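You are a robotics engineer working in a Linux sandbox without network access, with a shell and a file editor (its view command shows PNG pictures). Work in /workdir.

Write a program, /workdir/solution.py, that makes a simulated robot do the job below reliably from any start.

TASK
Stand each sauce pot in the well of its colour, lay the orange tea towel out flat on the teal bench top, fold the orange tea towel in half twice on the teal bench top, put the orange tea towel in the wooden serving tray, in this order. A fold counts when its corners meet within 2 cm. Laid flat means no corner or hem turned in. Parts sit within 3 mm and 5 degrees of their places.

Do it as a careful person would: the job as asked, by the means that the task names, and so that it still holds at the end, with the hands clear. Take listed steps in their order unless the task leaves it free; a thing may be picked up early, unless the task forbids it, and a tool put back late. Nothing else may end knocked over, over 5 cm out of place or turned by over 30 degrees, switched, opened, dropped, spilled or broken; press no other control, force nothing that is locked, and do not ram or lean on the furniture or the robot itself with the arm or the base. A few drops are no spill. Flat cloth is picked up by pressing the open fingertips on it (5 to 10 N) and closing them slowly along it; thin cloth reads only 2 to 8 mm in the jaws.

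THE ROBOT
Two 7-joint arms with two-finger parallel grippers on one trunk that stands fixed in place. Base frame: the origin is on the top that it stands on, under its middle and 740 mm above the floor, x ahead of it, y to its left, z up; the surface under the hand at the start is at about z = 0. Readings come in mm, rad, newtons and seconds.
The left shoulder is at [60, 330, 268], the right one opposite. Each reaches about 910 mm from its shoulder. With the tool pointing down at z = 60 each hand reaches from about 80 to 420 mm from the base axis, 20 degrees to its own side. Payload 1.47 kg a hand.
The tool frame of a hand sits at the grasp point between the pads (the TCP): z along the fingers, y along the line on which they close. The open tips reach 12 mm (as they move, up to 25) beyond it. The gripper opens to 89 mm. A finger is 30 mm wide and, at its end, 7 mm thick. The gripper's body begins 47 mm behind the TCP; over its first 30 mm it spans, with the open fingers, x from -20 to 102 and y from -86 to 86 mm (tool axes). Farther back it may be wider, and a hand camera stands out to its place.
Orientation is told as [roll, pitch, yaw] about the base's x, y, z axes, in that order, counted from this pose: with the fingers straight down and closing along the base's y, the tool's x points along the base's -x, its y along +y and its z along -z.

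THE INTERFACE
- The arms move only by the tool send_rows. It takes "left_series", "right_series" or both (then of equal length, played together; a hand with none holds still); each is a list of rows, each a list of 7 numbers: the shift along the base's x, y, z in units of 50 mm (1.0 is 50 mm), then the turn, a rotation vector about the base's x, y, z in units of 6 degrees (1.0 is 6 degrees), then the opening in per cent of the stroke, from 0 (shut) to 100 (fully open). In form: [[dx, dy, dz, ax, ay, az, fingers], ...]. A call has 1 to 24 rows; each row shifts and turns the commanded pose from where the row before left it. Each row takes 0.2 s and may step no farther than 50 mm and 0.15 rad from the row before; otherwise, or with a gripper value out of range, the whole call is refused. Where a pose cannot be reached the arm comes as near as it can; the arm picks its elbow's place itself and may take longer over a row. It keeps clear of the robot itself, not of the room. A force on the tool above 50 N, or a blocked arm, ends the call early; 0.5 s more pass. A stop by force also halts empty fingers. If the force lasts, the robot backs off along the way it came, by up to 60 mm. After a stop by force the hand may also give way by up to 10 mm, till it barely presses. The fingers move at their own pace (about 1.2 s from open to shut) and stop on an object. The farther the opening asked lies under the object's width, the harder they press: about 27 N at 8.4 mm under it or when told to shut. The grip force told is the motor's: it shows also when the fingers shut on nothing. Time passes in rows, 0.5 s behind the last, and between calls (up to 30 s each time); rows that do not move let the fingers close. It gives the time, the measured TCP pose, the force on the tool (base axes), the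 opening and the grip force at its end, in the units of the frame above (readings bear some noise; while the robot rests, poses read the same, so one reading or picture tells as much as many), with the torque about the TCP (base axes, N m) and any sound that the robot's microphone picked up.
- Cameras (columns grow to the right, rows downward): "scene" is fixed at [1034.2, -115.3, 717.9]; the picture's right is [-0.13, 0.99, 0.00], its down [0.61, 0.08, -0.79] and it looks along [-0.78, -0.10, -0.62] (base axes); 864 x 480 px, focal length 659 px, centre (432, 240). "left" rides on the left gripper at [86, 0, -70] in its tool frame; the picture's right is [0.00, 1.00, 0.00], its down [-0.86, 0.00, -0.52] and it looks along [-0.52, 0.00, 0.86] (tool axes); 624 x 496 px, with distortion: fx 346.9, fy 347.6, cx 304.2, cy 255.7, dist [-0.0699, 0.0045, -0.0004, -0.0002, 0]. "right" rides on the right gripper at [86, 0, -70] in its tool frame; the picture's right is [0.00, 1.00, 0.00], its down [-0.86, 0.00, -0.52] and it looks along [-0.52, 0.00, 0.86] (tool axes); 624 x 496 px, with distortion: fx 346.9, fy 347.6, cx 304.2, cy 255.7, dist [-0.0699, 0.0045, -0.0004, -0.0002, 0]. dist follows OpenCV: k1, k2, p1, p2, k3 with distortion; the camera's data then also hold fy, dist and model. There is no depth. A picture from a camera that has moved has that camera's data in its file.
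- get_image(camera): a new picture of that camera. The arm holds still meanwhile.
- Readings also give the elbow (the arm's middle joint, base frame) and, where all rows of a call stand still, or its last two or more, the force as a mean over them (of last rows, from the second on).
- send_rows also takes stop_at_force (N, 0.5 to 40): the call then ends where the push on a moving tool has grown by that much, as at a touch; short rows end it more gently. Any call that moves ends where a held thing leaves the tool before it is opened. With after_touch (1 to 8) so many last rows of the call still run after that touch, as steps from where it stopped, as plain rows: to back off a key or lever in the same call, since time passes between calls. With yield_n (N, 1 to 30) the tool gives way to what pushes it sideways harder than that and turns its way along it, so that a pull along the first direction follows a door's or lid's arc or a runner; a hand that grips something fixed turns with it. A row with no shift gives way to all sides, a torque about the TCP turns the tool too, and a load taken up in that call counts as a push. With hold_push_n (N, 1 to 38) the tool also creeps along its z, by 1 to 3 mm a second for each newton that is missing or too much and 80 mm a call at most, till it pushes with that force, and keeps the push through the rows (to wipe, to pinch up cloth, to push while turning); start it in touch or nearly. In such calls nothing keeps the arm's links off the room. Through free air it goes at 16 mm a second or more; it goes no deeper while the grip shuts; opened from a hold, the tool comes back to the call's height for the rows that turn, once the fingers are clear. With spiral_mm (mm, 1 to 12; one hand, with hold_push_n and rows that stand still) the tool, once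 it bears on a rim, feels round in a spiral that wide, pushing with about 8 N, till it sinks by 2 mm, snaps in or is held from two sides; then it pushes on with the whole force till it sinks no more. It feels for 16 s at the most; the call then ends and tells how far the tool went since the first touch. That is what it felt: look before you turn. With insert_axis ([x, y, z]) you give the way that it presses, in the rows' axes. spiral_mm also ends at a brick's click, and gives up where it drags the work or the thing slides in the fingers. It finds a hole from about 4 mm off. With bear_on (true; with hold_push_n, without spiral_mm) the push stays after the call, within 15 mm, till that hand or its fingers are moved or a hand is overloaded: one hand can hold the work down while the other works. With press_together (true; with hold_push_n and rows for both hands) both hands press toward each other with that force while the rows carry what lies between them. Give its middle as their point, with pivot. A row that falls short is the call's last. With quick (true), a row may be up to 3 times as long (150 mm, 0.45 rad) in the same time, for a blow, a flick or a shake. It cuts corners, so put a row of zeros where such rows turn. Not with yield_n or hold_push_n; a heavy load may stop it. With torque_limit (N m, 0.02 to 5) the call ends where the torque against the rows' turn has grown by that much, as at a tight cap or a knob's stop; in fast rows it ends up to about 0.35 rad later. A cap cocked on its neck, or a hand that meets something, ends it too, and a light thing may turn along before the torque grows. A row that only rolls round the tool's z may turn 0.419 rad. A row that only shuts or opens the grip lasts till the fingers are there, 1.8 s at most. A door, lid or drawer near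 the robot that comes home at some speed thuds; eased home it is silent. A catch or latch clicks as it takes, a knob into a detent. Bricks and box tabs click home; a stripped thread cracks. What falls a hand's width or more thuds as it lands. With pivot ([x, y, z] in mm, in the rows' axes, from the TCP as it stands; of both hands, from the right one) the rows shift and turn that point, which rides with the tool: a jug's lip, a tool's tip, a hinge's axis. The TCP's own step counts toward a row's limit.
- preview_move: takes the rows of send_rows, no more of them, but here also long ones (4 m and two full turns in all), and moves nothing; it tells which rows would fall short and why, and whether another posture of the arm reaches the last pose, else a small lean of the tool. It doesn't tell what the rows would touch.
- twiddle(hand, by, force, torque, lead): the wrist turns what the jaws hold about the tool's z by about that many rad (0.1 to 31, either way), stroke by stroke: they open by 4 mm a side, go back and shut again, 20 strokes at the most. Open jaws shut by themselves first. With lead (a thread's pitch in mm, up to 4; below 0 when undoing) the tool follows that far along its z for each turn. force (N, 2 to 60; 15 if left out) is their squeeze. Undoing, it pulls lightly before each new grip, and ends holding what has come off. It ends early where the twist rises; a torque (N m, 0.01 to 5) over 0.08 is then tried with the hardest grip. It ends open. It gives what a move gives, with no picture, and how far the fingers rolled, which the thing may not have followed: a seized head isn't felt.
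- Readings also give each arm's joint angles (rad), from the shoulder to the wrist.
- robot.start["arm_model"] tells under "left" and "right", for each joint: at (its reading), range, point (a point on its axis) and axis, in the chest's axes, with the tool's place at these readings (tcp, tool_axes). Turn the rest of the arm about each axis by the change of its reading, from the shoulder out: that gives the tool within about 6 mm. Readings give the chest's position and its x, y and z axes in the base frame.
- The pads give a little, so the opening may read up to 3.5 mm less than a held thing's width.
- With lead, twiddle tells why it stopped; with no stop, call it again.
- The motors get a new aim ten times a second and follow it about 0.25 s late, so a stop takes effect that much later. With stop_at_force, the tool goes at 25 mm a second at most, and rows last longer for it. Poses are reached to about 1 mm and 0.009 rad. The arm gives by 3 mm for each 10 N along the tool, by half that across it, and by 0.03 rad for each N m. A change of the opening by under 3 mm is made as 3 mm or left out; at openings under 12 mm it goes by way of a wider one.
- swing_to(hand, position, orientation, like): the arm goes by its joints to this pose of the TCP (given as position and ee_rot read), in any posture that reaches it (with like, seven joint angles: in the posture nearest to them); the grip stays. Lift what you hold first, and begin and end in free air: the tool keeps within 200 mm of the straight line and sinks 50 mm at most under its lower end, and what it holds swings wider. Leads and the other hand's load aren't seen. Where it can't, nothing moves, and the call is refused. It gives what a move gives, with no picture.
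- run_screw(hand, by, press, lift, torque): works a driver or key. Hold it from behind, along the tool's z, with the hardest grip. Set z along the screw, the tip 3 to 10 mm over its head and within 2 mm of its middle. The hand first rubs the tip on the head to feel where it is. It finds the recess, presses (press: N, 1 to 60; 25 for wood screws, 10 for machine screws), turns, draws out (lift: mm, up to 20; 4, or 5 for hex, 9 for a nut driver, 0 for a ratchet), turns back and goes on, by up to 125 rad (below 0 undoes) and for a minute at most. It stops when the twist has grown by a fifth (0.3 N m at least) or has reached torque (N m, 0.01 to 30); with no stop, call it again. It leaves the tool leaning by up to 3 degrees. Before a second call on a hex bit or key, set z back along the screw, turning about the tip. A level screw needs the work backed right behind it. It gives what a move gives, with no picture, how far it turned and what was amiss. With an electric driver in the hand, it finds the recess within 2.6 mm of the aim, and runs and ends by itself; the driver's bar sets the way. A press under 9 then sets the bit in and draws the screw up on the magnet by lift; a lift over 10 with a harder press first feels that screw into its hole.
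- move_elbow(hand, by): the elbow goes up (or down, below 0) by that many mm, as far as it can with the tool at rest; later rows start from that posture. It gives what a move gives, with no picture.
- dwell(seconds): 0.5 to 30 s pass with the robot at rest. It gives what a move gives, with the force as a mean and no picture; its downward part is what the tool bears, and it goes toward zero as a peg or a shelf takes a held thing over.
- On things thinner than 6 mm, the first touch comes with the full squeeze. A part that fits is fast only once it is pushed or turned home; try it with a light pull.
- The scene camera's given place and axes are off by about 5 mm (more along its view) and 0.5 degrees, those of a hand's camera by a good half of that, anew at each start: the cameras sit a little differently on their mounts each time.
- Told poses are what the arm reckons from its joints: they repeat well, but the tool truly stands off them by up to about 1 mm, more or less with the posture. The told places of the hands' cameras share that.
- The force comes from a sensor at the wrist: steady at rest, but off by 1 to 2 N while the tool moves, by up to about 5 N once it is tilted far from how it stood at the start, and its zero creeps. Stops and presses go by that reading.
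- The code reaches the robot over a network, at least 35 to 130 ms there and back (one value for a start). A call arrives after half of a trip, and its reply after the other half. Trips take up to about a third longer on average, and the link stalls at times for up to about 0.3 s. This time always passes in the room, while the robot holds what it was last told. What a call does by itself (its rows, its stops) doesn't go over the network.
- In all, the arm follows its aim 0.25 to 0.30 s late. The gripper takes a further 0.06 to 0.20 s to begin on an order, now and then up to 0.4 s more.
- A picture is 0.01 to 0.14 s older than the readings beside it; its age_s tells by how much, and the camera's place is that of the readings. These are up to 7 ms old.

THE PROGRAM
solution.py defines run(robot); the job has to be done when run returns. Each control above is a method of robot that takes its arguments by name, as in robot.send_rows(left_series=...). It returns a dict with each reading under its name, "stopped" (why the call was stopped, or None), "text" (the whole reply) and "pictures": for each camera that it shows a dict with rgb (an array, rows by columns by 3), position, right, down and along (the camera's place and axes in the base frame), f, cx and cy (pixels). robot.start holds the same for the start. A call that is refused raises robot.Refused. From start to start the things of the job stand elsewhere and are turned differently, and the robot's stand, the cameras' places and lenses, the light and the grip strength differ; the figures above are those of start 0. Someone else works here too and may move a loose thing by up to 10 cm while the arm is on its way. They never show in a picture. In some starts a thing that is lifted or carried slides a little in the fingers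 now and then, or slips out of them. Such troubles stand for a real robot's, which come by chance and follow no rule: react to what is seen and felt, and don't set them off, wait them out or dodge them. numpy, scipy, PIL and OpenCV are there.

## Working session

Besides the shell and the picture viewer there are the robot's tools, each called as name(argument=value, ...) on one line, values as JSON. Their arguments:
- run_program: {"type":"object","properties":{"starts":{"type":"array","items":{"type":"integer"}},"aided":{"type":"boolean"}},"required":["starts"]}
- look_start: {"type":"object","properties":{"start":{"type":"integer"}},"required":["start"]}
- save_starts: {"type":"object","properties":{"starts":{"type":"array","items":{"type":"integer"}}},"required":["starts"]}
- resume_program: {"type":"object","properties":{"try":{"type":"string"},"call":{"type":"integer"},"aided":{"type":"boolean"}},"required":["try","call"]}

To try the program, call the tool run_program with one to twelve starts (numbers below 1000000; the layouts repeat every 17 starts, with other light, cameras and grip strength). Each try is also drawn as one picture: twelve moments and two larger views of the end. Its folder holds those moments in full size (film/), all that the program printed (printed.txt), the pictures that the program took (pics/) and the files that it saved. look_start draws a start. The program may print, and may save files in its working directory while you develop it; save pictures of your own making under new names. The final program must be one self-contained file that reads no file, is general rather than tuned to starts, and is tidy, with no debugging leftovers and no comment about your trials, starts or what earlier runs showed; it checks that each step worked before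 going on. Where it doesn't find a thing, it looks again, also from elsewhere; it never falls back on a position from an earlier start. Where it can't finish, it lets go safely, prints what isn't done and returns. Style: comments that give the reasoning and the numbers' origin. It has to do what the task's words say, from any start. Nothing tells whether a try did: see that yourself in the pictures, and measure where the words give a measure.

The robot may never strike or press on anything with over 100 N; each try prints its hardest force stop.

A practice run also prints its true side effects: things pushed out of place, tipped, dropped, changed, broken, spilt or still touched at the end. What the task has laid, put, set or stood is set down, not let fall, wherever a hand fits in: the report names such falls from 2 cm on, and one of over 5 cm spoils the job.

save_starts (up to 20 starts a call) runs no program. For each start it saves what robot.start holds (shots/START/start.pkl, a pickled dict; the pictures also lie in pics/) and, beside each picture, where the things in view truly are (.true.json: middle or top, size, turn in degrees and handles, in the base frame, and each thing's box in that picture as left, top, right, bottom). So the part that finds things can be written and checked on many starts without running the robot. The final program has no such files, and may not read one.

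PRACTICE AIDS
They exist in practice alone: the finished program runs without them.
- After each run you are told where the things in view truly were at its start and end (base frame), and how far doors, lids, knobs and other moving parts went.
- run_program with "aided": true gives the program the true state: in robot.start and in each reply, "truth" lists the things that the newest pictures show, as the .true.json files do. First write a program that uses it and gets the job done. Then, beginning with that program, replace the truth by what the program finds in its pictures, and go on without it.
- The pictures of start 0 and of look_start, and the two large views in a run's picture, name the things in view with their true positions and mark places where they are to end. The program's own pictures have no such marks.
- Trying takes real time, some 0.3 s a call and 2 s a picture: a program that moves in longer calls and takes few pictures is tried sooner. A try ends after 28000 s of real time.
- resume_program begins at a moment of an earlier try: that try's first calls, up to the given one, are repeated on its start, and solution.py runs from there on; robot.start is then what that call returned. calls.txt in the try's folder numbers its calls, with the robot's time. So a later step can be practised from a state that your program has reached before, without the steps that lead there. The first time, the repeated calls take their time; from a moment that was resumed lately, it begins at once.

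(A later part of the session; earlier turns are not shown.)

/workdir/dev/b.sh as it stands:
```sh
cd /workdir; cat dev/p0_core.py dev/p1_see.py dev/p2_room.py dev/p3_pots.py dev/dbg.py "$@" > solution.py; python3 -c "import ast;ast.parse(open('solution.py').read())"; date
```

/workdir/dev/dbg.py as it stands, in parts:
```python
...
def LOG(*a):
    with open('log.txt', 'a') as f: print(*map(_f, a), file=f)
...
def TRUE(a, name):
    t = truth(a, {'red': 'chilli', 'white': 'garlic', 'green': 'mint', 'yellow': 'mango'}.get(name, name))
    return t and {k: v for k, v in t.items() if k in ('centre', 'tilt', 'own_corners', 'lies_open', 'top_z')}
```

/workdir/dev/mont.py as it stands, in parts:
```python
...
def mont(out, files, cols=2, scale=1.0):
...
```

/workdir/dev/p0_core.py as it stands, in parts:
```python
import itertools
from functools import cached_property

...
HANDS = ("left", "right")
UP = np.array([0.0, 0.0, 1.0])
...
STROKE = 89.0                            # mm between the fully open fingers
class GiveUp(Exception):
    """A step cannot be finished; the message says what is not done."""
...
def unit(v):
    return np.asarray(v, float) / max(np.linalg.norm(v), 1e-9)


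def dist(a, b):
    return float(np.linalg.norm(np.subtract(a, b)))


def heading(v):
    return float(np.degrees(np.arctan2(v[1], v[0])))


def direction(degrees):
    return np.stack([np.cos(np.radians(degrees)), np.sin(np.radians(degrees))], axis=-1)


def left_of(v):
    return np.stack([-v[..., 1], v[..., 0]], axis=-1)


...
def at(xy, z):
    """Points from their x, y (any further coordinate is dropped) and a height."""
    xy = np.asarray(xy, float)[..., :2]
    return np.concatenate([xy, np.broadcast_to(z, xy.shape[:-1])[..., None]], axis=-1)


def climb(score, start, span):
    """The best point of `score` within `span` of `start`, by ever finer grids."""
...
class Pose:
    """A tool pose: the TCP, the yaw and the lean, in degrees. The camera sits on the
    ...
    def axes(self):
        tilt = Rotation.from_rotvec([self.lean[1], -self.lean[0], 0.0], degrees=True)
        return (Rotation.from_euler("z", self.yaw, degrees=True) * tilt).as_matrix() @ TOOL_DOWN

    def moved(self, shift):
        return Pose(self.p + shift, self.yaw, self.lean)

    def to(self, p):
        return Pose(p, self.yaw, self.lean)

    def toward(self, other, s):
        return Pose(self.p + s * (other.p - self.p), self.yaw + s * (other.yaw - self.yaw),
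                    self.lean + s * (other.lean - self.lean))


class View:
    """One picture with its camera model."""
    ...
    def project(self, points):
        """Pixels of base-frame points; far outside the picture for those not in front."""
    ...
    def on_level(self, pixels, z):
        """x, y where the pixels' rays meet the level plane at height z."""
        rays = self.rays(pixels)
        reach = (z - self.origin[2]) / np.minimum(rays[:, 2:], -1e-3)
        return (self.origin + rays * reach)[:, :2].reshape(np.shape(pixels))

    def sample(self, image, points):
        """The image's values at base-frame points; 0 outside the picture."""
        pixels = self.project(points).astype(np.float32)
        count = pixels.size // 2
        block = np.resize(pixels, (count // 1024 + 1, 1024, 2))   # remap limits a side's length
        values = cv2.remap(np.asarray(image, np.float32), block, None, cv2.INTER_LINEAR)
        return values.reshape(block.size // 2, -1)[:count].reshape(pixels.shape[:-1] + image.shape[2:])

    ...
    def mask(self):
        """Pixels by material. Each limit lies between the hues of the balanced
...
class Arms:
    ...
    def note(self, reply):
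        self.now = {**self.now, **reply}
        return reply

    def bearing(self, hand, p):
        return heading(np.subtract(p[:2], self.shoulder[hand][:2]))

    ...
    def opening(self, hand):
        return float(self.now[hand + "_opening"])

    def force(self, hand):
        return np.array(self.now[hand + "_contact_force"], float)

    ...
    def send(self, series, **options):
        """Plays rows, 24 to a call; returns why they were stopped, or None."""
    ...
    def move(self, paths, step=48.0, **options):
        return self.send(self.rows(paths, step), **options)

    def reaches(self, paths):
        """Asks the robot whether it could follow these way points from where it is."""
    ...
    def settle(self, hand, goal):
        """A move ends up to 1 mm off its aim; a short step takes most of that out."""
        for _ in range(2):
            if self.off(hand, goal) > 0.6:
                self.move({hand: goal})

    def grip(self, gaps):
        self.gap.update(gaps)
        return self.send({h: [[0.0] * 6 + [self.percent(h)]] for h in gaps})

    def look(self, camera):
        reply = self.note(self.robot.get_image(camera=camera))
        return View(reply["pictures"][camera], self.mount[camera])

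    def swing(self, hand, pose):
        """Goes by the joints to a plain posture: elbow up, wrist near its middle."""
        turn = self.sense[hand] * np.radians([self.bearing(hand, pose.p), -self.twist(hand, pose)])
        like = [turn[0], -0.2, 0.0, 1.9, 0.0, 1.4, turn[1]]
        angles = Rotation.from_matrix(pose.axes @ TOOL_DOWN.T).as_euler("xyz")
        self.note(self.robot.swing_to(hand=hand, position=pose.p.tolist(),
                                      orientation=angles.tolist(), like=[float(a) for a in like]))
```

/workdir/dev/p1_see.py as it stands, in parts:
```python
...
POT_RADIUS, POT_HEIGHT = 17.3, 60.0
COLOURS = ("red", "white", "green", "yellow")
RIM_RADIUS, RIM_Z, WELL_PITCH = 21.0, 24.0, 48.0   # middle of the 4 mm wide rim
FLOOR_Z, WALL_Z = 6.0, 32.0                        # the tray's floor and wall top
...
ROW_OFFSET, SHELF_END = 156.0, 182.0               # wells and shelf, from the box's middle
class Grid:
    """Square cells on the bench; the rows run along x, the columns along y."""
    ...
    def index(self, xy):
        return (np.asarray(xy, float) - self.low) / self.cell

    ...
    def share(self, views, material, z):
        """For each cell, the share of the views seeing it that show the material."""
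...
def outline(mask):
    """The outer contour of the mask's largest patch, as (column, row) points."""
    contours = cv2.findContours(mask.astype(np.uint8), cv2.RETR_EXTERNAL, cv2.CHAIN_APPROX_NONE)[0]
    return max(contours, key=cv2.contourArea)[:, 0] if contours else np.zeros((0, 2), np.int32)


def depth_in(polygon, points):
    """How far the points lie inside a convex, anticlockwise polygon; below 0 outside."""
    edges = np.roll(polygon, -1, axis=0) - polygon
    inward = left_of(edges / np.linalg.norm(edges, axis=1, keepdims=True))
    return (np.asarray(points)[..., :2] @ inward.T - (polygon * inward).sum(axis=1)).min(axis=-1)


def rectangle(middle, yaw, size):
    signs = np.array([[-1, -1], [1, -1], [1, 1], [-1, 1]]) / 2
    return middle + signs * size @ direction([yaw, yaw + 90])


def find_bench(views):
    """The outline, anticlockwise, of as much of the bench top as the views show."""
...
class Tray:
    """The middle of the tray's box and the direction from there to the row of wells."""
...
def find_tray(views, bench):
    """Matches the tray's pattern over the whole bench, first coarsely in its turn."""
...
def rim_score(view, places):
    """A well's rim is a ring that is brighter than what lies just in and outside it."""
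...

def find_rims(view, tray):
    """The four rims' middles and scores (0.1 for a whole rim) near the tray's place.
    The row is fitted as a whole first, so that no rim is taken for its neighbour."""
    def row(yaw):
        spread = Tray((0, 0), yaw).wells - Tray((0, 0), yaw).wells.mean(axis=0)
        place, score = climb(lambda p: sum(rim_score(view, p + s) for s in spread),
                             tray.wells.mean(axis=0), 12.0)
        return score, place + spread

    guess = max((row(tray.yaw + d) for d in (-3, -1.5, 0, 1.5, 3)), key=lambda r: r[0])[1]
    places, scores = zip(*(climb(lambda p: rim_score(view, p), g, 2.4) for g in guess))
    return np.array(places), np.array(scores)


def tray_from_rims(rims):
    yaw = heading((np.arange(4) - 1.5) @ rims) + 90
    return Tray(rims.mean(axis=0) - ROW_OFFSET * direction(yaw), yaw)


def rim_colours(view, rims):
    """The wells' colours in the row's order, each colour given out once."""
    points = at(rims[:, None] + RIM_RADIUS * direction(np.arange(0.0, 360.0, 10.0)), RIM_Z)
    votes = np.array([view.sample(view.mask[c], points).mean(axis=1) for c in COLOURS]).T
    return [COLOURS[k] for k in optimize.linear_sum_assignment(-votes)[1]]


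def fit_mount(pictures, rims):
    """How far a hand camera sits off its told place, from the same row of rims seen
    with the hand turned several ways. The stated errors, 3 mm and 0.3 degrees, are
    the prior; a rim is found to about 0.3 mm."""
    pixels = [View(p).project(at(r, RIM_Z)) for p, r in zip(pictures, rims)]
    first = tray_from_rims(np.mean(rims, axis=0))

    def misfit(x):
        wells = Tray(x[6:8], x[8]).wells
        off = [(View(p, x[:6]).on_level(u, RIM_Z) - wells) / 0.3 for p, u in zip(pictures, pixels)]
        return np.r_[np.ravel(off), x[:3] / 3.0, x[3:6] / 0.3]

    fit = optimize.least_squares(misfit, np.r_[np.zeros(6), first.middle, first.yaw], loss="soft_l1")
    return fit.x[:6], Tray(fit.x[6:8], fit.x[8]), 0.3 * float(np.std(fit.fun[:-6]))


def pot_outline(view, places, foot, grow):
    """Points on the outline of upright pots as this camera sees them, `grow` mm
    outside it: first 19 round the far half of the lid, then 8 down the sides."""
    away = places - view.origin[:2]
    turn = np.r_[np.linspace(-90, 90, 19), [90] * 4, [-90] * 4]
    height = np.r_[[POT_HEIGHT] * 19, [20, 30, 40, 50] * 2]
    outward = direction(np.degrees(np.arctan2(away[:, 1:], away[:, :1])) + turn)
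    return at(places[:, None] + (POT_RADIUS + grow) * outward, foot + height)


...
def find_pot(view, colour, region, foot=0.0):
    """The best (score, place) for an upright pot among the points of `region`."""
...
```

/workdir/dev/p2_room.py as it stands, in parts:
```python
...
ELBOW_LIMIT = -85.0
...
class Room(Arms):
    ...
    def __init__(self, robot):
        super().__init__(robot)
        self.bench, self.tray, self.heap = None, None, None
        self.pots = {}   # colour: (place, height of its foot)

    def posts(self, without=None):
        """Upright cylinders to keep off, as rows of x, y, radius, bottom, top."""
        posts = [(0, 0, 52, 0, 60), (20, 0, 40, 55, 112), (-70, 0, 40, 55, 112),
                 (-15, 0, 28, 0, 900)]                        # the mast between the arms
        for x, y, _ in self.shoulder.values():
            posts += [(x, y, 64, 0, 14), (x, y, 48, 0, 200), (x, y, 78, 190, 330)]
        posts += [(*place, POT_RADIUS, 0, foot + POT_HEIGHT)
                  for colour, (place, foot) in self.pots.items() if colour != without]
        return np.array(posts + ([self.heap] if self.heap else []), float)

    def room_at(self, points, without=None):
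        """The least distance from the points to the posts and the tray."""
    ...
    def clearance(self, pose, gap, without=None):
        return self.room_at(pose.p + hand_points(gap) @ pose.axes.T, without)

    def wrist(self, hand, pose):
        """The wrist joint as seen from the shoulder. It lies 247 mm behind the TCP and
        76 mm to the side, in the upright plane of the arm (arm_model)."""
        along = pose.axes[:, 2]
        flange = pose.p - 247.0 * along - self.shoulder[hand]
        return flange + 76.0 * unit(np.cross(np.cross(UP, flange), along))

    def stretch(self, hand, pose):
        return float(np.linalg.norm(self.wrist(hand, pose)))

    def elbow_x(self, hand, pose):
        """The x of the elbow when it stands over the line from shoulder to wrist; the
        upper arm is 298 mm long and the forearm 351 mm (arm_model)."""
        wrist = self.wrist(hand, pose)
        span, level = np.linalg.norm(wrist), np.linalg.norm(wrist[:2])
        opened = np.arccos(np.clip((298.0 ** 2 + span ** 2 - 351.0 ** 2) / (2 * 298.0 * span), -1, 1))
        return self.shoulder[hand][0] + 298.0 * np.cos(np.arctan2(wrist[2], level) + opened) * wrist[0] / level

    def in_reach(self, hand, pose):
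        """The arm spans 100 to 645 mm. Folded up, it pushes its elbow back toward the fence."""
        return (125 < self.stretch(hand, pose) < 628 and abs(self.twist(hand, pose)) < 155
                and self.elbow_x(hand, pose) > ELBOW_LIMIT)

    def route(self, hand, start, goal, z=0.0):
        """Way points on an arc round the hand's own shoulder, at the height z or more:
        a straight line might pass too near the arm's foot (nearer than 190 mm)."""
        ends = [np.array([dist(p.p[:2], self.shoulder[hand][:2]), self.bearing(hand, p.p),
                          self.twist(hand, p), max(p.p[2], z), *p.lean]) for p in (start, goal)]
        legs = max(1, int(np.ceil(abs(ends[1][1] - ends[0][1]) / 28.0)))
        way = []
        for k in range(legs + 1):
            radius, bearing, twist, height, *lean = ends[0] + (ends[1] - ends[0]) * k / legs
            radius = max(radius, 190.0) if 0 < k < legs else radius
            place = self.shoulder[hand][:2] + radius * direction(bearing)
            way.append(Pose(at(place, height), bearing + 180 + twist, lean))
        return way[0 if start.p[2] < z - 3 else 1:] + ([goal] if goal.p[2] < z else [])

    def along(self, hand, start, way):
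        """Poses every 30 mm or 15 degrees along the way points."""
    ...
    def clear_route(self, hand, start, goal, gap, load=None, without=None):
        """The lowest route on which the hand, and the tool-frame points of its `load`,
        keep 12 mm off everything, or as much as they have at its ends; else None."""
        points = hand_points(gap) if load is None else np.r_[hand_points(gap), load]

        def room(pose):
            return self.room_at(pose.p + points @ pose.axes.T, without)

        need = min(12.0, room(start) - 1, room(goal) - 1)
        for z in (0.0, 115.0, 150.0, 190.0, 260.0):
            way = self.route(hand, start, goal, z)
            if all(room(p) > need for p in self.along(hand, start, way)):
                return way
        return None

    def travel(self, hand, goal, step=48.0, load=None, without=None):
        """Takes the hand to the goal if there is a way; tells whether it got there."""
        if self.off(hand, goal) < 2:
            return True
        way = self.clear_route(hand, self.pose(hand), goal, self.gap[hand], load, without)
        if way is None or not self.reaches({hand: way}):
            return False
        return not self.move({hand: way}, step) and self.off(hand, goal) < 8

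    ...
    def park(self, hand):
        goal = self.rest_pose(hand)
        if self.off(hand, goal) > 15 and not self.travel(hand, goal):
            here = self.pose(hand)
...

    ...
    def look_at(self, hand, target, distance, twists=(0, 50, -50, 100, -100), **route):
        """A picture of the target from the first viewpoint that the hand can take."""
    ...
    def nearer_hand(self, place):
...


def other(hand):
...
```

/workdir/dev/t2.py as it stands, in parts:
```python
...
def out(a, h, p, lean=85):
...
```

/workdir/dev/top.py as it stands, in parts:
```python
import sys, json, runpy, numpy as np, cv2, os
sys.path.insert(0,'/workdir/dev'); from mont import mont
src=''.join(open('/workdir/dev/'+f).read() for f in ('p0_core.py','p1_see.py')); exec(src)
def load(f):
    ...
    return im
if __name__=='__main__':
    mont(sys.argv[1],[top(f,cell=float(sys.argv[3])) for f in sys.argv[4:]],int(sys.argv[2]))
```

```bash
cd /workdir; python3 - <<'EOF'
import re
p='dev/p1_see.py'; s=open(p).read()
a=s.index('def find_rims'); b=s.index('def pot_outline')
s=s[:a]+'''def find_rims(view, tray):
    """The four rims' middles and scores (0.1 for a whole rim) near the tray's place.
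    The row is fitted as a whole first, so that no rim is taken for its neighbour."""
    def row(yaw):
        spread = Tray((0, 0), yaw).wells - Tray((0, 0), yaw).wells.mean(axis=0)
        place, score = climb(lambda p: sum(rim_score(view, p + s) for s in spread),
                             tray.wells.mean(axis=0), 12.0)
        return score, place + spread

    guess = max((row(tray.yaw + d) for d in (-3, -1.5, 0, 1.5, 3)), key=lambda r: r[0])[1]
    places, scores = zip(*(climb(lambda p: rim_score(view, p), g, 2.4) for g in guess))
    return np.array(places), np.array(scores)


def tray_from_rims(rims):
    yaw = heading((np.arange(4) - 1.5) @ rims) + 90
    return Tray(rims.mean(axis=0) - ROW_OFFSET * direction(yaw), yaw)


def rim_votes(view, rims):
    """For each rim, the share of it that shows each of the colours."""
    points = at(rims[:, None] + RIM_RADIUS * direction(np.arange(0.0, 360.0, 10.0)), RIM_Z)
    return np.array([view.sample(view.mask[c], points).mean(axis=1) for c in COLOURS]).T


def fit_mount(sightings, z, shape, guess):
    """How far a hand camera sits off its told place, from (view, places) of the same
    marks at height z, seen with the hand turned several ways. `shape` gives the marks'
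    places from a few unknowns, which are returned too, as is the misfit in mm. The
    stated errors, 3 mm and 0.3 degrees, are the prior; a mark is found to 0.3 mm."""
    pixels = [(view.picture, view.project(at(places, z))) for view, places in sightings]

    def misfit(x):
        off = [(View(picture, x[:6]).on_level(u, z) - shape(x[6:])) / 0.3 for picture, u in pixels]
        return np.r_[np.ravel(off), x[:3] / 3.0, x[3:6] / 0.3]

    fit = optimize.least_squares(misfit, np.r_[np.zeros(6), guess], loss="soft_l1")
    return fit.x[:6], fit.x[6:], 0.3 * float(np.std(fit.fun[:-6]))


'''+s[b:]
s+='''

def lid_drop(view, colour, place, foot):
    """How far a held pot has slid down: where the far edge of its lid shows best."""
    def edge(drop):
        inner, outer = (view.sample(view.mask[colour], pot_outline(view, place[None], foot - drop, g)[0, 3:16])
                        for g in (-1.5, 1.5))
        return (inner - outer).mean()

    return max(np.arange(-4.0, 25.0, 0.5), key=edge)
'''
open(p,'w').write(s)

p='dev/p2_room.py'; s=open(p).read()
s=s.replace('def posts(self, without=None)','def posts(self, without=())').replace('without=None','without=()')
s=s.replace('if colour != without]','if colour not in without]')
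s=s.replace('return np.array(posts + ([self.heap] if self.heap else []), float)','return np.array(posts + ([] if "towel" in without else self.heap), float)')
s=s.replace('self.bench, self.tray, self.heap = None, None, None','self.bench, self.tray, self.heap = None, None, []')
s=s.replace('''        for z in (0.0, 115.0, 150.0, 190.0, 260.0):
            way = self.route(hand, start, goal, z)
            if all(room(p) > need for p in self.along(hand, start, way)):
                return way
        return None
''','''        back = min(ELBOW_LIMIT, self.elbow_x(hand, start), self.elbow_x(hand, goal)) - 8
        for z, near in itertools.product((0.0, 115.0, 150.0, 190.0, 260.0), (190.0, 280.0)):
            way = self.route(hand, start, goal, z, near)
            if all(room(p) > need and self.elbow_x(hand, p) > back for p in self.along(hand, start, way)):
                return way
        return None
''')
s=s.replace('def route(self, hand, start, goal, z=0.0):','def route(self, hand, start, goal, z=0.0, near=190.0):')
s=s.replace("a straight line might pass too near the arm's foot (nearer than 190 mm).","a straight line might pass too near the arm's foot.")
s=s.replace('legs = max(1, int(np.ceil(abs(ends[1][1] - ends[0][1]) / 28.0)))','legs = max(1 if near < 200 else 2, int(np.ceil(abs(ends[1][1] - ends[0][1]) / 28.0)))')
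s=s.replace('max(radius, 190.0)','max(radius, near)')
s=s.replace('''            return True
        way = self.clear_route''','''            return True
        self.raise_elbow(hand)
        way = self.clear_route''')
s=s.replace('''    def travel(self''','''    def raise_elbow(self, hand):
        """The elbow may drift sideways, where the checks here no longer hold for it."""
        level = unit(self.wrist(hand, self.pose(hand))[:2])
        aside = (self.now[hand + "_elbow"] - self.shoulder[hand])[:2] @ left_of(level)
        if abs(aside) > 110:
            LOG("ELBOW aside", hand, aside, self.now[hand + "_elbow"])
            with contextlib.suppress(self.robot.Refused):
                self.note(self.robot.move_elbow(hand=hand, by=100.0))
            LOG("   now", self.now[hand + "_elbow"], self.now["text"][:100])

    def travel(self''')
open(p,'w').write(s)
p='dev/p0_core.py'; s=open(p).read()
s=s.replace('import itertools\n','import contextlib\nimport itertools\nfrom collections import namedtuple\n')
open(p,'w').write(s)
EOF
cat > dev/p3_pots.py <<'EOF'


# --------------------------------------------------------------- the survey

SURE = 0.8   # pots score 0.85 or more, other patches 0.72 or less


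class Survey(Room):
    """Finds the bench and the things on it, and how the hands' cameras are mounted."""

    def __init__(self, robot):
        super().__init__(robot)
        self.well_colours = None

    @property
    def wells(self):
        return dict(zip(self.well_colours, self.tray.wells))

    def stands(self, colour):
        return colour in self.pots and dist(self.pots[colour][0], self.wells[colour]) < 5

    def set_tray(self, tray):
        """The pots that stand in their wells go where the tray goes."""
        standing = [c for c in COLOURS if self.well_colours and self.stands(c)]
        self.tray = tray
        self.pots.update({c: (self.wells[c], FLOOR_Z) for c in standing})

    def overviews(self, back=False):
        """Pictures of the whole bench from 500 mm up, each hand sweeping its half;
        with `back`, from other places, which show what lies behind the arms' feet."""
        stations = ([(400, 50, 175, 14), (400, 330, 180, 14), (330, 570, 195, 14)] if not back else
                    [(260, 70, 150, 0), (470, 200, 180, -10), (140, 640, 235, 0)])
        views = []
        self.gap = dict.fromkeys(HANDS, STROKE)
        for pair in zip(stations, stations[::-1]):
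            goals = {h: Pose((x, side * y, 430), side * yaw, (lean, 0))
                     for h, side, (x, y, yaw, lean) in zip(HANDS, (1, -1), pair)}
            self.move({h: self.route(h, self.pose(h), goals[h]) for h in HANDS})
            views += [self.look(h) for h in HANDS]
        return views

    def survey(self):
        """Looks for everything afresh; where something is missing, from other places too."""
        if self.bench is None:
            # The arms may start with the wrist near its stop, so they first swing to a
            # plain posture, the one farther out first so that the other finds room.
            for hand in sorted(HANDS, key=lambda h: -self.pose(h).p[1] * self.shoulder[h][1]):
                self.swing(hand, Pose((400, self.shoulder[hand][1], 430), 180, (14, 0)))
        else:
            for hand in sorted(HANDS, key=lambda h: self.pose(h).p[1] * self.shoulder[h][1]):
                self.park(hand)
        views, tray = [], None
        for back in (False, True):
            views += self.overviews(back)
            bench = find_bench(views) if self.bench is None else self.bench
            tray = None if bench is None else find_tray(views, bench)
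            if tray is None:
                continue
            # This search is good to 8 mm; a closer measure within that still holds.
            if self.tray is None or np.abs(tray.footprint - self.tray.footprint).max() > 12:
                self.set_tray(tray)
            self.bench = bench
            self.heap = find_heap(views, bench, self.tray)
            self.note_pots(views)
            if self.heap and len(self.pots) == len(COLOURS):
                break
        LOG("survey", self.now["time"], self.bench, tray and (tray.middle, tray.yaw), self.heap, list(self.pots.items()))
        if tray is None:
            raise GiveUp("the tray was not found")

    def bench_places(self, step):
        places = Grid(self.bench.min(axis=0), self.bench.max(axis=0), step).xy.reshape(-1, 2)
        return places[depth_in(self.bench, places) > 0]

    def note_pots(self, views):
        places = self.bench_places(4.0)
        in_tray = depth_in(self.tray.footprint, places) > 0
        for colour in COLOURS:
            if self.well_colours and self.stands(colour):
                continue
            self.pots.pop(colour, None)
            for region, foot in ((places[~in_tray], 0.0), (places[in_tray], FLOOR_Z)):
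                found = [f for f in (find_pot(v, colour, region, foot) for v in views) if f[0] > SURE]
                if found and colour not in self.pots:
                    best = max(found, key=lambda f: f[0])[1]
                    self.pots[colour] = np.median([p for _, p in found if dist(p, best) < 20], axis=0), foot

    def sightings(self, hand, target, find):
        """What `find` makes of up to three close pictures, the hand turned three ways."""
        self.park(other(hand))
        self.gap[hand] = STROKE
        sides = [(-80, -55, -110), (0, 25, -25), (80, 55, 110)]
        if self.twist(hand, self.pose(hand)) > 0:
            sides.reverse()
        views = (self.look_at(hand, target, 235, twists) for twists in sides)
        found = [(view, find(view)) for view in views if view is not None]
        return [(view, places) for view, places in found if places is not None]

    def calibrate_on_wells(self, hand):
        """Finds this hand's camera mount, and with it the wells to half a millimetre."""
        def rims(view):
            places, scores = find_rims(view, self.tray)
            return places if scores.min() > 0.05 else None

        seen = self.sightings(hand, at(self.tray.wells.mean(axis=0), RIM_Z), rims)
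        if len(seen) < 2:
            return False
        mount, x, misfit = fit_mount(seen, RIM_Z, lambda x: Tray(x[:2], x[2]).wells,
                                     np.r_[self.tray.middle, self.tray.yaw])
        LOG("mount wells", hand, len(seen), mount, misfit)
        if misfit > 1.5:
            return False
        self.mount[hand], self.tray = mount, Tray(x[:2], x[2])
        votes = sum(rim_votes(*sighting) for sighting in seen)
        self.well_colours = [COLOURS[k] for k in optimize.linear_sum_assignment(-votes)[1]]
        return True

    def calibrate_on_pot(self, hand, colour):
        old, foot = self.pots[colour]

        def lid(view):
            score, place = find_pot(view, colour, Grid(old - 20, old + 20, 2.0).xy.reshape(-1, 2), foot)
            return place[None] if score > SURE else None

        seen = self.sightings(hand, at(old, foot + POT_HEIGHT), lid)
        if len(seen) < 2:
            return False
        mount, place, misfit = fit_mount(seen, foot + POT_HEIGHT, lambda x: x[None], old)
        LOG("mount pot", hand, len(seen), mount, misfit)
        if misfit > 1.5:
            return False
        self.mount[hand], self.pots[colour] = mount, (place, foot)
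        return True

    def calibrate(self):
        """The wells are the best marks; a hand that is too far from them uses a pot."""
        first = self.nearer_hand(self.tray.wells.mean(axis=0))
        for _ in range(3):
            if self.calibrate_on_wells(first):
                break
            self.survey()
        else:
            raise GiveUp("the wells were not found")
        hand = other(first)
        foot = self.shoulder[hand][:2]
        if dist(self.tray.wells.mean(axis=0), foot) > 620 or not self.calibrate_on_wells(hand):
            handy = sorted(self.pots, key=lambda c: abs(dist(self.pots[c][0], foot) - 380))
            any(self.calibrate_on_pot(hand, colour) for colour in handy[:2])


# ------------------------------------------------------------------ the pots

POT_GAP, RELEASE_GAP = 56.0, 45.0   # 10 mm a side to take a pot, 5 mm to let it go
GRASP_Z = 46.0                      # the pads' middle over the pot's foot: above the tray's wall


def pot_pose(place, foot, yaw, lean):
    """The hand round a pot; the pads' middle lies 10 mm beyond the TCP. The hand leans
    only about the line on which it closes, so the pads stay upright."""
    pose = Pose(np.zeros(3), yaw, (lean, 0))
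    return pose.to(at(place, foot + GRASP_Z) - 10 * pose.axes[:, 2])


def pot_points(lean):
    """The foot of a held pot, in the tool frame."""
    pose = pot_pose(np.zeros(2), 0.0, 0.0, lean)
    return (at(POT_RADIUS * direction(np.arange(0.0, 360.0, 45.0)), 0.0) - pose.p) @ pose.axes


class PotJob(Survey):
    """Stands the pots in their wells."""

    def __init__(self, robot):
        super().__init__(robot)
        self.failed = set()   # (colour, hand, lean) with which the arm did not get through

    def holds(self, hand, colour, place, foot, lean, gap):
        """The best ways, with their costs, to have the hand round the pot at this place."""
        options = []
        for twist in np.arange(-150.0, 151.0, 10.0):
            pose = pot_pose(place, foot, self.bearing(hand, place) + 180 + twist, lean)
            above = self.approach(pose)
            if self.in_reach(hand, pose) and self.in_reach(hand, above):
                room = min(self.clearance(p, gap, (colour, "towel")) for p in (pose, pose.toward(above, 0.5), above))
                if room > 3:
                    options.append((abs(twist) / 60 + 25 / min(room, 25), pose))
        return sorted(options, key=lambda o: o[0])[:8:3]

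    @staticmethod
    def approach(pose):
        return pose.moved(-75 * pose.axes[:, 2])

    def plan(self, colour, place, foot):
        """Finds a hand and its poses to take the pot from where it stands to the place."""
        plans = []
        for hand, lean in itertools.product(HANDS, (0, 15, -15, 30, -30, 42, -42)):
            takes = self.holds(hand, colour, *self.pots[colour], lean, POT_GAP)
            sets = self.holds(hand, colour, place, foot, lean, RELEASE_GAP) if takes else []
            cost = abs(lean) / 8 + 10 * ((colour, hand, lean) in self.failed)
            plans += [(cost + a + b + max(self.stretch(hand, p) for p in (take, put)) / 300, hand, take, put)
                      for a, take in takes for b, put in sets]
        tried = dict.fromkeys(HANDS, 0)
        for _, hand, take, put in sorted(plans, key=lambda p: p[0]):
            if tried[hand] == 8:
                continue
            up, over = take.moved(25 * UP), put.moved(30 * UP)
            way = self.clear_route(hand, self.pose(hand), self.approach(take), POT_GAP)
            carry = way and self.clear_route(hand, up, over, 35, pot_points(take.lean[0]), (colour,))
            if carry:
                tried[hand] += 1
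                self.park(other(hand))
                if self.reaches({hand: way + [take, up] + carry + [put, self.approach(put)]}):
                    return hand, take, put
        return None

    def relay_plan(self, colour):
        """Where no one grip serves both ends, the pot first goes to a free spot from which
        the hand nearer the well can take it with any lean."""
        start, well = self.pots[colour][0], self.wells[colour]
        foot = self.shoulder[self.nearer_hand(well)][:2]
        spots = [p for p in self.bench_places(30.0)
                 if 270 < dist(p, foot) < 540 and dist(p, start) > 60 and p[0] > 170
                 and depth_in(self.bench, p) > 70 and self.room_at(at(p, 10)[None], (colour,)) > 55]
        for spot in sorted(spots, key=lambda p: dist(p, start) + 0.5 * dist(p, well))[:40:8]:
            plan = self.plan(colour, spot, 0.0)
            if plan:
                return plan
        raise GiveUp("no way was found to reach the %s pot" % colour)

    def has_pot(self, hand):
        return 29 < self.opening(hand) < 38

    def take_pot(self, colour, hand, take):
        """Looks once more from just above, since the pot may have been moved, and grips it.
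        Returns the pose in which it was gripped, or None."""
        self.gap[hand] = POT_GAP
        if not self.travel(hand, self.approach(take)):
            self.failed.add((colour, hand, take.lean[0]))
            self.park(hand)
            return None
        old, foot = self.pots.pop(colour)
        score, place = find_pot(self.look(hand), colour, Grid(old - 130, old + 130, 2.0).xy.reshape(-1, 2), foot)
        LOG("take", colour, hand, score, place, old, TRUE(self, colour))
        if score < SURE - 0.15:
            return None
        if dist(place, old) > 15:
            if score > SURE:
                self.pots[colour] = place, foot
            return None
        take = pot_pose(place, foot, take.yaw, take.lean[0])
        if not self.move({hand: [take.moved(-45 * take.axes[:, 2]), take]}, 25.0):
            self.settle(hand, take)
            self.grip({hand: 0.0})
            if self.has_pot(hand):
                self.move({hand: take.moved(25 * UP)}, 25.0)
                return take
        self.failed.add((colour, hand, take.lean[0]))
        self.let_go(hand, POT_GAP)
        return None

    def let_go(self, hand, gap=RELEASE_GAP):
        self.grip({hand: gap})
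        self.move({hand: self.approach(self.pose(hand))}, 30.0)

    def carry(self, hand, goal):
        return self.travel(hand, goal, 35.0, pot_points(goal.lean[0])) and self.has_pot(hand)

    def lower(self, hand, goal):
        """Lowers the held pot till it bears; tells how far above the goal the hand is then.
        Brushing a well's wall stays under 10 N."""
        self.move({hand: goal.moved(-1.5 * UP)}, 5.0, stop_at_force=10.0)
        LOG("lowered", self.pose(hand).p - goal.p, self.force(hand), bool(self.now["stopped"]))
        return self.pose(hand).p[2] - goal.p[2]

    def set_down(self, colour, hand, put):
        """Stands the held pot on the bench or on the tray's floor, and lets it go."""
        if self.carry(hand, put.moved(20 * UP)):
            self.lower(hand, put)
            pads = put.p + 10 * put.axes[:, 2]
            self.pots[colour] = pads[:2], round(pads[2] - GRASP_Z)
        elif self.has_pot(hand):
            return False
        self.let_go(hand)
        return True

    def sight_well(self, colour, hand, put):
        """Holds the pot so that the camera sees the well just past it, 12 degrees off the
        fingers' direction. Returns the well's place and how far the pot has slid, or None."""
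        well = self.wells[colour]
        for depth, aside in itertools.product((190.0, 225.0, 260.0), (0.21, 0.1)):
            hover = put.to(at(well, RIM_Z) - put.axes @ (86 - aside * depth, 0, depth - 70))
            if hover.p[2] > 138 and self.in_reach(hand, hover) and self.carry(hand, hover):
                break
            if not self.has_pot(hand):
                return None
        else:
            LOG("no hover")
            return (well, 0.0) if self.carry(hand, put.moved(70 * UP)) else None
        view, pose = self.look(hand), self.pose(hand)
        rim, score = climb(lambda p: rim_score(view, p), well, 9.0)
        pads = pose.p + 10 * pose.axes[:, 2]
        drop = lid_drop(view, colour, pads[:2], pads[2] - GRASP_Z)
        LOG("rim", colour, rim - well, score, rim_votes(view, rim[None])[0], "drop", drop, pads - (0, 0, 16), TRUE(self, colour))
        if score < 0.05 or COLOURS[rim_votes(view, rim[None]).argmax()] != colour:
            return None
        self.set_tray(Tray(self.tray.middle + rim - well, self.tray.yaw))
        return rim, drop

    def insert(self, colour, hand, put):
        """Takes the held pot into its well; tells whether it stands there."""
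        for _ in range(3):
            sighted = self.sight_well(colour, hand, put)
            if sighted is None:
                return False
            well, drop = sighted
            goal = pot_pose(well, FLOOR_Z, put.yaw, put.lean[0])
            over = goal.moved((24 + drop) * UP)
            if self.move({hand: [goal.moved((70 + drop) * UP), over]}, 25.0):
                return False
            self.settle(hand, over)
            # The well is 18 mm deep, so a pot that bears within 8 mm of the floor is in it.
            high = self.lower(hand, goal) - drop
            if high > 8 and self.has_pot(hand):
                self.send({hand: [[0.0] * 7] * 4}, hold_push_n=8.0, spiral_mm=5.0, insert_axis=[0, 0, -1])
                high = self.pose(hand).p[2] - goal.p[2] - drop
                LOG("spiral", high, self.now["text"][:200])
            if high <= 8 and self.has_pot(hand):
                self.let_go(hand)
                self.pots[colour] = well, FLOOR_Z
                return True
            self.move({hand: self.pose(hand).moved(70 * UP)}, 25.0)
        return False

    def move_pot(self, colour):
        """One step toward the well: into it, or else to a spot from where that is possible."""
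        plan = self.plan(colour, self.wells[colour], FLOOR_Z)
        hand, take, put = plan or self.relay_plan(colour)
        LOG("plan" if plan else "relay", colour, hand, take.p, take.yaw, take.lean[0], put.p, put.yaw, self.now["time"])
        origin = self.take_pot(colour, hand, take)
        if origin is None or (self.insert if plan else self.set_down)(colour, hand, put):
            return
        # The way was blocked, the tray has moved or the pot has slipped out.
        self.failed.add((colour, hand, take.lean[0]))
        if not self.has_pot(hand):
            self.let_go(hand)
        elif not self.set_down(colour, hand, origin):
            raise GiveUp("the arm is held up with the %s pot" % colour)
        self.survey()

    def check_pots(self):
        """Looks at the wells and forgets every pot that is not seen in its own."""
        hand = self.nearer_hand(self.tray.wells.mean(axis=0))
        self.park(other(hand))
        self.gap[hand] = STROKE
        view = self.look_at(hand, at(self.tray.wells.mean(axis=0), FLOOR_Z + POT_HEIGHT), 260)
        for colour, well in self.wells.items() if view else ():
            score, place = find_pot(view, colour, Grid(well - 12, well + 12, 1.5).xy.reshape(-1, 2), FLOOR_Z)
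            LOG("check", colour, score, place is not None and place - well)
            if score < 0.5 or dist(place, well) > 7:
                del self.pots[colour]
        return all(map(self.stands, COLOURS))

    def stand_pots(self):
        self.calibrate()
        for _ in range(24):   # eight moves at the most if all goes well
            todo = [c for c in COLOURS if not self.stands(c)]
            if not todo and self.check_pots():
                return
            if len(self.pots) < len(COLOURS):
                self.survey()
            todo = [c for c in self.pots if not self.stands(c)]
            if todo:
                # A well near an arm's foot needs a leaning hand, so it is filled
                # while its neighbours are empty.
                self.move_pot(min(todo, key=lambda c: min(dist(self.wells[c], s[:2]) for s in self.shoulder.values())))
            elif len(self.pots) < len(COLOURS):
                break
        raise GiveUp("not in their wells: " + ", ".join(c for c in COLOURS if not self.stands(c)))
EOF
ls runs/006_start0/pics | tr '\n' ' '; ls runs/01[0-3]_start8/pics | tr '\n' ' '
```

```text
000_left.json 000_left.png 000_right.json 000_right.png 000_scene.json 000_scene.png 005_left.json 005_left.png 006_right.json 006_right.png 009_left.json 009_left.png 010_right.json 010_right.png 012_left.json 012_left.png 013_right.json 013_right.png 019_right.json 019_right.png 023_right.json 023_right.png 027_right.json 027_right.png 032_right.json 032_right.png 037_right.json 037_right.png 042_right.json 042_right.png 053_right.json 053_right.png 059_right.json 059_right.png 064_right.json 064_right.png 079_right.json 079_right.png 085_right.json 085_right.png 090_right.json 090_right.png 101_right.json 101_right.png 107_right.json 107_right.png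 111_right.json 111_right.png runs/010_start8/pics: 050_right.json 050_right.png 057_right.json 057_right.png 063_left.json 063_left.png 065_left.json 065_left.png 066_right.json 066_right.png 068_scene.json 068_scene.png 070_scene.json 070_scene.png 071_left.json 071_left.png 072_right.json 072_right.png 076_scene.json 076_scene.png 077_left.json 077_left.png 078_right.json 078_right.png 082_right.json 082_right.png  runs/011_start8/pics: 051_right.json 051_right.png 067_scene.json 067_scene.png 074_right.json 074_right.png 084_left.json 084_left.png 085_right.json 085_right.png 087_left.json 087_left.png 088_right.json 088_right.png 091_right.json 091_right.png 096_right.json 096_right.png 098_right.json 098_right.png 099_scene.json 099_scene.png 101_right.json 101_right.png 103_right.json 103_right.png  runs/012_start8/pics: 051_right.json 051_right.png 070_scene.json 070_scene.png 074_scene.json 074_scene.png 077_left.json 077_left.png 081_right.json 081_right.png 083_right.json 083_right.png 089_left.json 089_left.png 090_right.json 090_right.png 092_scene.json 092_scene.png 094_left.json 094_left.png 095_scene.json 095_scene.png 100_right.json 100_right.png 103_right.json 103_right.png 107_left.json 107_left.png 112_right.json 112_right.png 116_right.json 116_right.png  runs/013_start8/pics: 087_right.json 087_right.png 092_right.json 092_right.png 096_right.json 096_right.png 098_right.json 098_right.png 104_right.json 104_right.png 108_right.json 108_right.png 110_right.json 110_right.png 116_right.json 116_right.png 120_right.json 120_right.png 122_right.json 122_right.png 127_right.json 127_right.png 131_right.json 131_right.png 133_right.json 133_right.png 138_right.json 138_right.png 142_right.json 142_right.png 144_right.json 144_right.png 149_right.json 149_right.png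 153_right.json 153_right.png 
```

```bash
cd /workdir; cat > dev/p1t_see.py <<'EOF'


# --------------------------------------------------------- finding the towel

LONG, SHORT = 398.0, 268.0   # the towel's sides, measured in pictures of it lying flat

# The sides point away from the corner; the cloth lies anticlockwise from the first.
Corner = namedtuple("Corner", "place sides angle crooked")


def disc(radius):
    return cv2.getStructuringElement(cv2.MORPH_ELLIPSE, (2 * radius + 1,) * 2)


def find_heap(views, bench, tray):
    """The crumpled towel as two posts to keep off, a wide low and a narrow high one."""
    grid = Grid(bench.min(axis=0), bench.max(axis=0), 4.0)
    orange = (grid.share(views, "orange", 25.0) > 0.3) & (depth_in(tray.footprint, grid.xy) < -10)
    points = outline(ndimage.binary_opening(ndimage.binary_closing(orange, iterations=3), iterations=2))
    if len(points) < 40:
        return []
    middle, radius = cv2.minEnclosingCircle(grid.place(points[:, ::-1]).astype(np.float32))
    return [(*middle, 0.9 * radius, 0, 40), (*middle, 0.5 * radius, 0, 90)]


class Outline:
    """The towel's outline on a level plane, from one picture: a point every 2 mm,
    anticlockwise. `free` tells where bare bench shows just outside it, so that it is
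    the cloth's edge there and not the edge of something that hides the cloth."""

    def __init__(self, view, bench, tray, z=2.0):
        self.view = view
        grid = Grid(bench.min(axis=0), bench.max(axis=0), 1.5)
        allowed = depth_in(bench, grid.xy) > 0
        if tray is not None:
            # Wood is close to the towel's colour, so all that the tray hides is left out.
            foot, eye = tray.footprint, view.origin
            tops = eye[:2] + (foot - eye[:2]) * eye[2] / (eye[2] - WALL_Z)
            allowed &= depth_in(cv2.convexHull(np.r_[foot, tops].astype(np.float32))[:, 0], grid.xy) < -6
        orange, cloth = (((view.sample(view.mask[m], at(grid.xy, z)) > 0.5) & allowed).astype(np.uint8)
                         for m in ("orange", "cloth"))
        # The pale stripes count only beside orange: the arms have nearly their colour.
        orange = cv2.morphologyEx(orange, cv2.MORPH_OPEN, disc(1))
        mask = cv2.morphologyEx(cloth & cv2.dilate(orange, disc(7)), cv2.MORPH_CLOSE, disc(2))
        border = outline(cv2.morphologyEx(mask, cv2.MORPH_OPEN, disc(2)))
        self.found = len(border) > 60
        if not self.found:
            return
        self.cells = grid.xy[cv2.fillPoly(np.zeros_like(mask), [border], 1) > 0]
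        self.area = len(self.cells) * grid.cell ** 2
        self.middle = self.cells.mean(axis=0)
        points = ndimage.gaussian_filter1d(grid.place(border[:, ::-1]), 1.0, axis=0, mode="wrap")
        if cv2.contourArea(points.astype(np.float32), oriented=True) < 0:
            points = points[::-1]
        run = np.cumsum(np.linalg.norm(points - np.roll(points, 1, axis=0), axis=1))
        even = np.arange(0.0, run[-1], 2.0)
        points = np.stack([np.interp(even, run, c, period=run[-1]) for c in points.T], axis=1)
        along = np.roll(points, -2, axis=0) - np.roll(points, 2, axis=0)
        outward = -left_of(along) / np.maximum(np.linalg.norm(along, axis=1, keepdims=True), 1e-6)
        self.points = points + grid.cell / 2 * outward   # the border ran through the cells' middles
        teal = view.sample(view.mask["teal"], at(self.points + 6 * outward, z))
        self.free = ndimage.uniform_filter1d(teal, 7, mode="wrap") > 0.35

    @cached_property
    def corners(self):
        """Where the outline turns outward by 35 degrees or more within 30 mm either way."""
        points, count = self.points, len(self.points)
        ahead, behind = (np.roll(points, k, axis=0) - points for k in (-15, 15))
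        angles = np.degrees(np.arctan2(*behind.T[::-1]) - np.arctan2(*ahead.T[::-1])) % 360
        sharpest = ndimage.minimum_filter1d(angles, 25, mode="wrap")
        corners = []
        for i in np.nonzero((angles == sharpest) & (angles < 145))[0]:
            if self.free[(i + np.arange(-18, 19)) % count].mean() < 0.85:
                continue
            lines, crooked = [], 0.0
            for sign in (1, -1):
                part = points[(i + sign * np.arange(3, 26)) % count]
                side = np.linalg.svd(part - part.mean(axis=0))[2][0]
                lines.append((part.mean(axis=0), side * np.sign(side @ (part[-1] - part[0]))))
                crooked += float(np.std(part @ left_of(side)))
            (p, a), (q, b) = lines
            meet = p + a * np.linalg.lstsq(np.c_[a, -b], q - p, rcond=None)[0][0]
            corners.append(Corner(meet if dist(meet, points[i]) < 12 else points[i], (a, b),
                                  (heading(b) - heading(a)) % 360, crooked))
        return corners

    @cached_property
    def box(self):
        """The tightest rectangle round it: middle, direction of the long side, size."""
        middle, size, yaw = cv2.minAreaRect(self.points.astype(np.float32))
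        return np.array(middle), yaw + 90 * (size[0] < size[1]), np.array(sorted(size, reverse=True))

    @cached_property
    def gaps(self):
        """How far the cloth stays from each corner of that rectangle."""
        return np.linalg.norm(rectangle(*self.box)[:, None] - self.points, axis=2).min(axis=1)

    def tip(self, way):
        """The end that lies farthest along `way`: its place, the middle of the cloth
        35 mm in from it, and whether it is in plain view."""
        i = (self.points @ way).argmax()
        far = np.linalg.norm(self.cells - self.points[i], axis=1)
        ring = self.cells[np.abs(far - 35) < 6]
        plain = self.free[(i + np.arange(-10, 11)) % len(self.free)].mean() > 0.7
        return self.points[i], ring.mean(axis=0) if len(ring) else self.points[i], plain
EOF
cat > dev/o1.py <<'EOF'
import sys, json, numpy as np, cv2, time
sys.path.insert(0,'/workdir/dev'); from mont import mont
exec(''.join(open('/workdir/dev/'+f).read() for f in ('p0_core.py','p1_see.py','p1t_see.py')))
def load(f):
    d=json.load(open(f[:-4]+'.json')); d['rgb']=cv2.imread(f)[:,:,::-1]
    return d
def draw(f, cell=1.3, half=(220,290), bench=rectangle(np.array([200.,-100]),0,np.array([700,1400])), tray=None):
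    v=View(load(f)); o=Outline(v,bench,tray)
    mid=o.box[0] if o.found else np.array([350,-300.])
    g=Grid(mid-half,mid+half,cell)
    im=(v.sample(v.colour,at(g.xy,2)).clip(0,1)*255).astype(np.uint8)[:,:,::-1].copy()
    px=lambda p:tuple(int(round(c)) for c in g.index(p)[::-1])
    if o.found:
        for p,fr in zip(o.points[::2],o.free[::2]):
            c,r=px(p)
            if 0<=r<im.shape[0] and 0<=c<im.shape[1]: im[r,c]=(0,255,0) if fr else (255,0,255)
        for c in o.corners:
            for s in c.sides: cv2.line(im,px(c.place),px(c.place+30*s),(255,0,0),1)
            cv2.putText(im,'%.0f/%.1f'%(c.angle,c.crooked),px(c.place),0,.35,(255,255,255),1)
        cv2.putText(im,'%.2f %s %s'%(o.area/LONG/SHORT,o.box[2].round(),o.gaps.round()),(30,28),0,0.4,(0,255,255),1)
    for x in range(-200,800,100): cv2.putText(im,str(x),(0,int(g.index((x,0))[0])+4),0,.35,(255,255,255),1)
    for y in range(-900,900,100): cv2.putText(im,'|'+str(y),(int(g.index((0,y))[1])-2,im.shape[0]-4),0,.35,(255,255,255),1)
    cv2.putText(im,'/'.join([p for p in f.split('/') if p not in('runs','pics')])[:-4],(30,14),0,0.4,(0,255,255),1)
    return im
if __name__=='__main__':
    mont(sys.argv[1],[draw(f,cell=float(sys.argv[3])) for f in sys.argv[4:]],int(sys.argv[2]))
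EOF
time python3 dev/o1.py v/a.png 3 1.3 runs/010_start8/pics/{050,082}_right.png runs/011_start8/pics/{074,091,103}_right.png runs/012_start8/pics/{081,083,103,116}_right.png
python3 - <<'EOF'
import sys; sys.path.insert(0,'/workdir/dev')
from o1 import *
# lid drop on old pictures (pot held, no slide)
for n,c in (('037','green'),('042','green'),('059','yellow'),('064','yellow'),('085','white'),('090','white'),('107','red'),('111','red')):
    v=View(load(f'/workdir/runs/006_start0/pics/{n}_right.png'),np.array([0.5,0.9,2.8,-0.1,-0.2,-0.1])); p=v.picture
    C=np.array([p[k] for k in('right','down','along')]).T; Ct=np.array([[0,1,0],[-.8556,0,-.5176],[-.5176,0,.8556]]).T; R=C@Ct.T
    pads=p['position']+R@(-86,0,80); print(c,pads.round(1),lid_drop(v,c,pads[:2],pads[2]-46))
EOF
```

```text
green [ 235.5 -386.1   45. ] 9.0
green [228.2 -89.2 123. ] 11.0
yellow [   4.7 -207.5   46.2] 13.5
yellow [189.2 -63.6 120.8] -0.5
white [ 127.3 -591.    45.1] -2.0
white [ 231.8 -112.1  130.8] -1.0
red [ 141.5 -228.2   46.2] 11.5
red [ 140.  -228.2   78.2] 11.0
real	0m6.497s
user	0m5.578s
sys	0m0.796s
```

View /workdir/v/a.png

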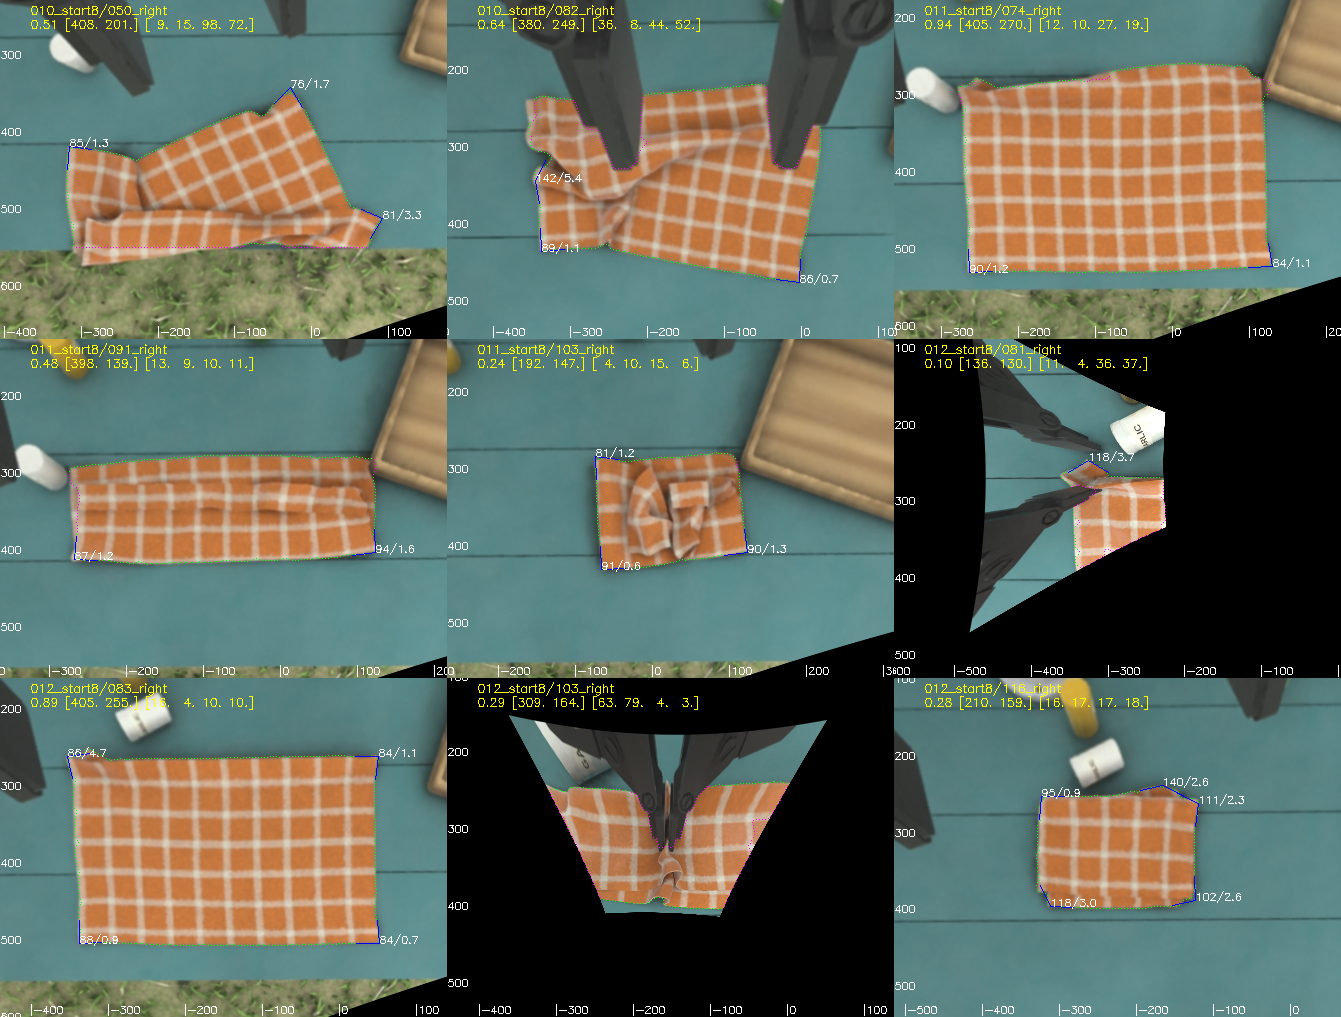

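```bash
cd /workdir; python3 - <<'EOF'
import sys; sys.path.insert(0,'/workdir/dev')
from o1 import *
ims=[]
for n,c in (('037','green'),('042','green'),('064','yellow'),('090','white')):
    v=View(load(f'/workdir/runs/006_start0/pics/{n}_right.png'),np.array([0.5,0.9,2.8,-0.1,-0.2,-0.1])); p=v.picture
    C=np.array([p[k] for k in('right','down','along')]).T; Ct=np.array([[0,1,0],[-.8556,0,-.5176],[-.5176,0,.8556]]).T; R=C@Ct.T
    pads=p['position']+R@(-86,0,80); im=v.rgb[:,:,::-1].copy()
    for u in v.project(pot_outline(v,pads[None,:2],pads[2]-46,0))[0]: cv2.circle(im,tuple(u.round().astype(int)),1,(255,0,255),-1)
    ims.append(im[180:,130:480])
mont('v/a.png',ims,4)
EOF
```

```text
(no output)
```

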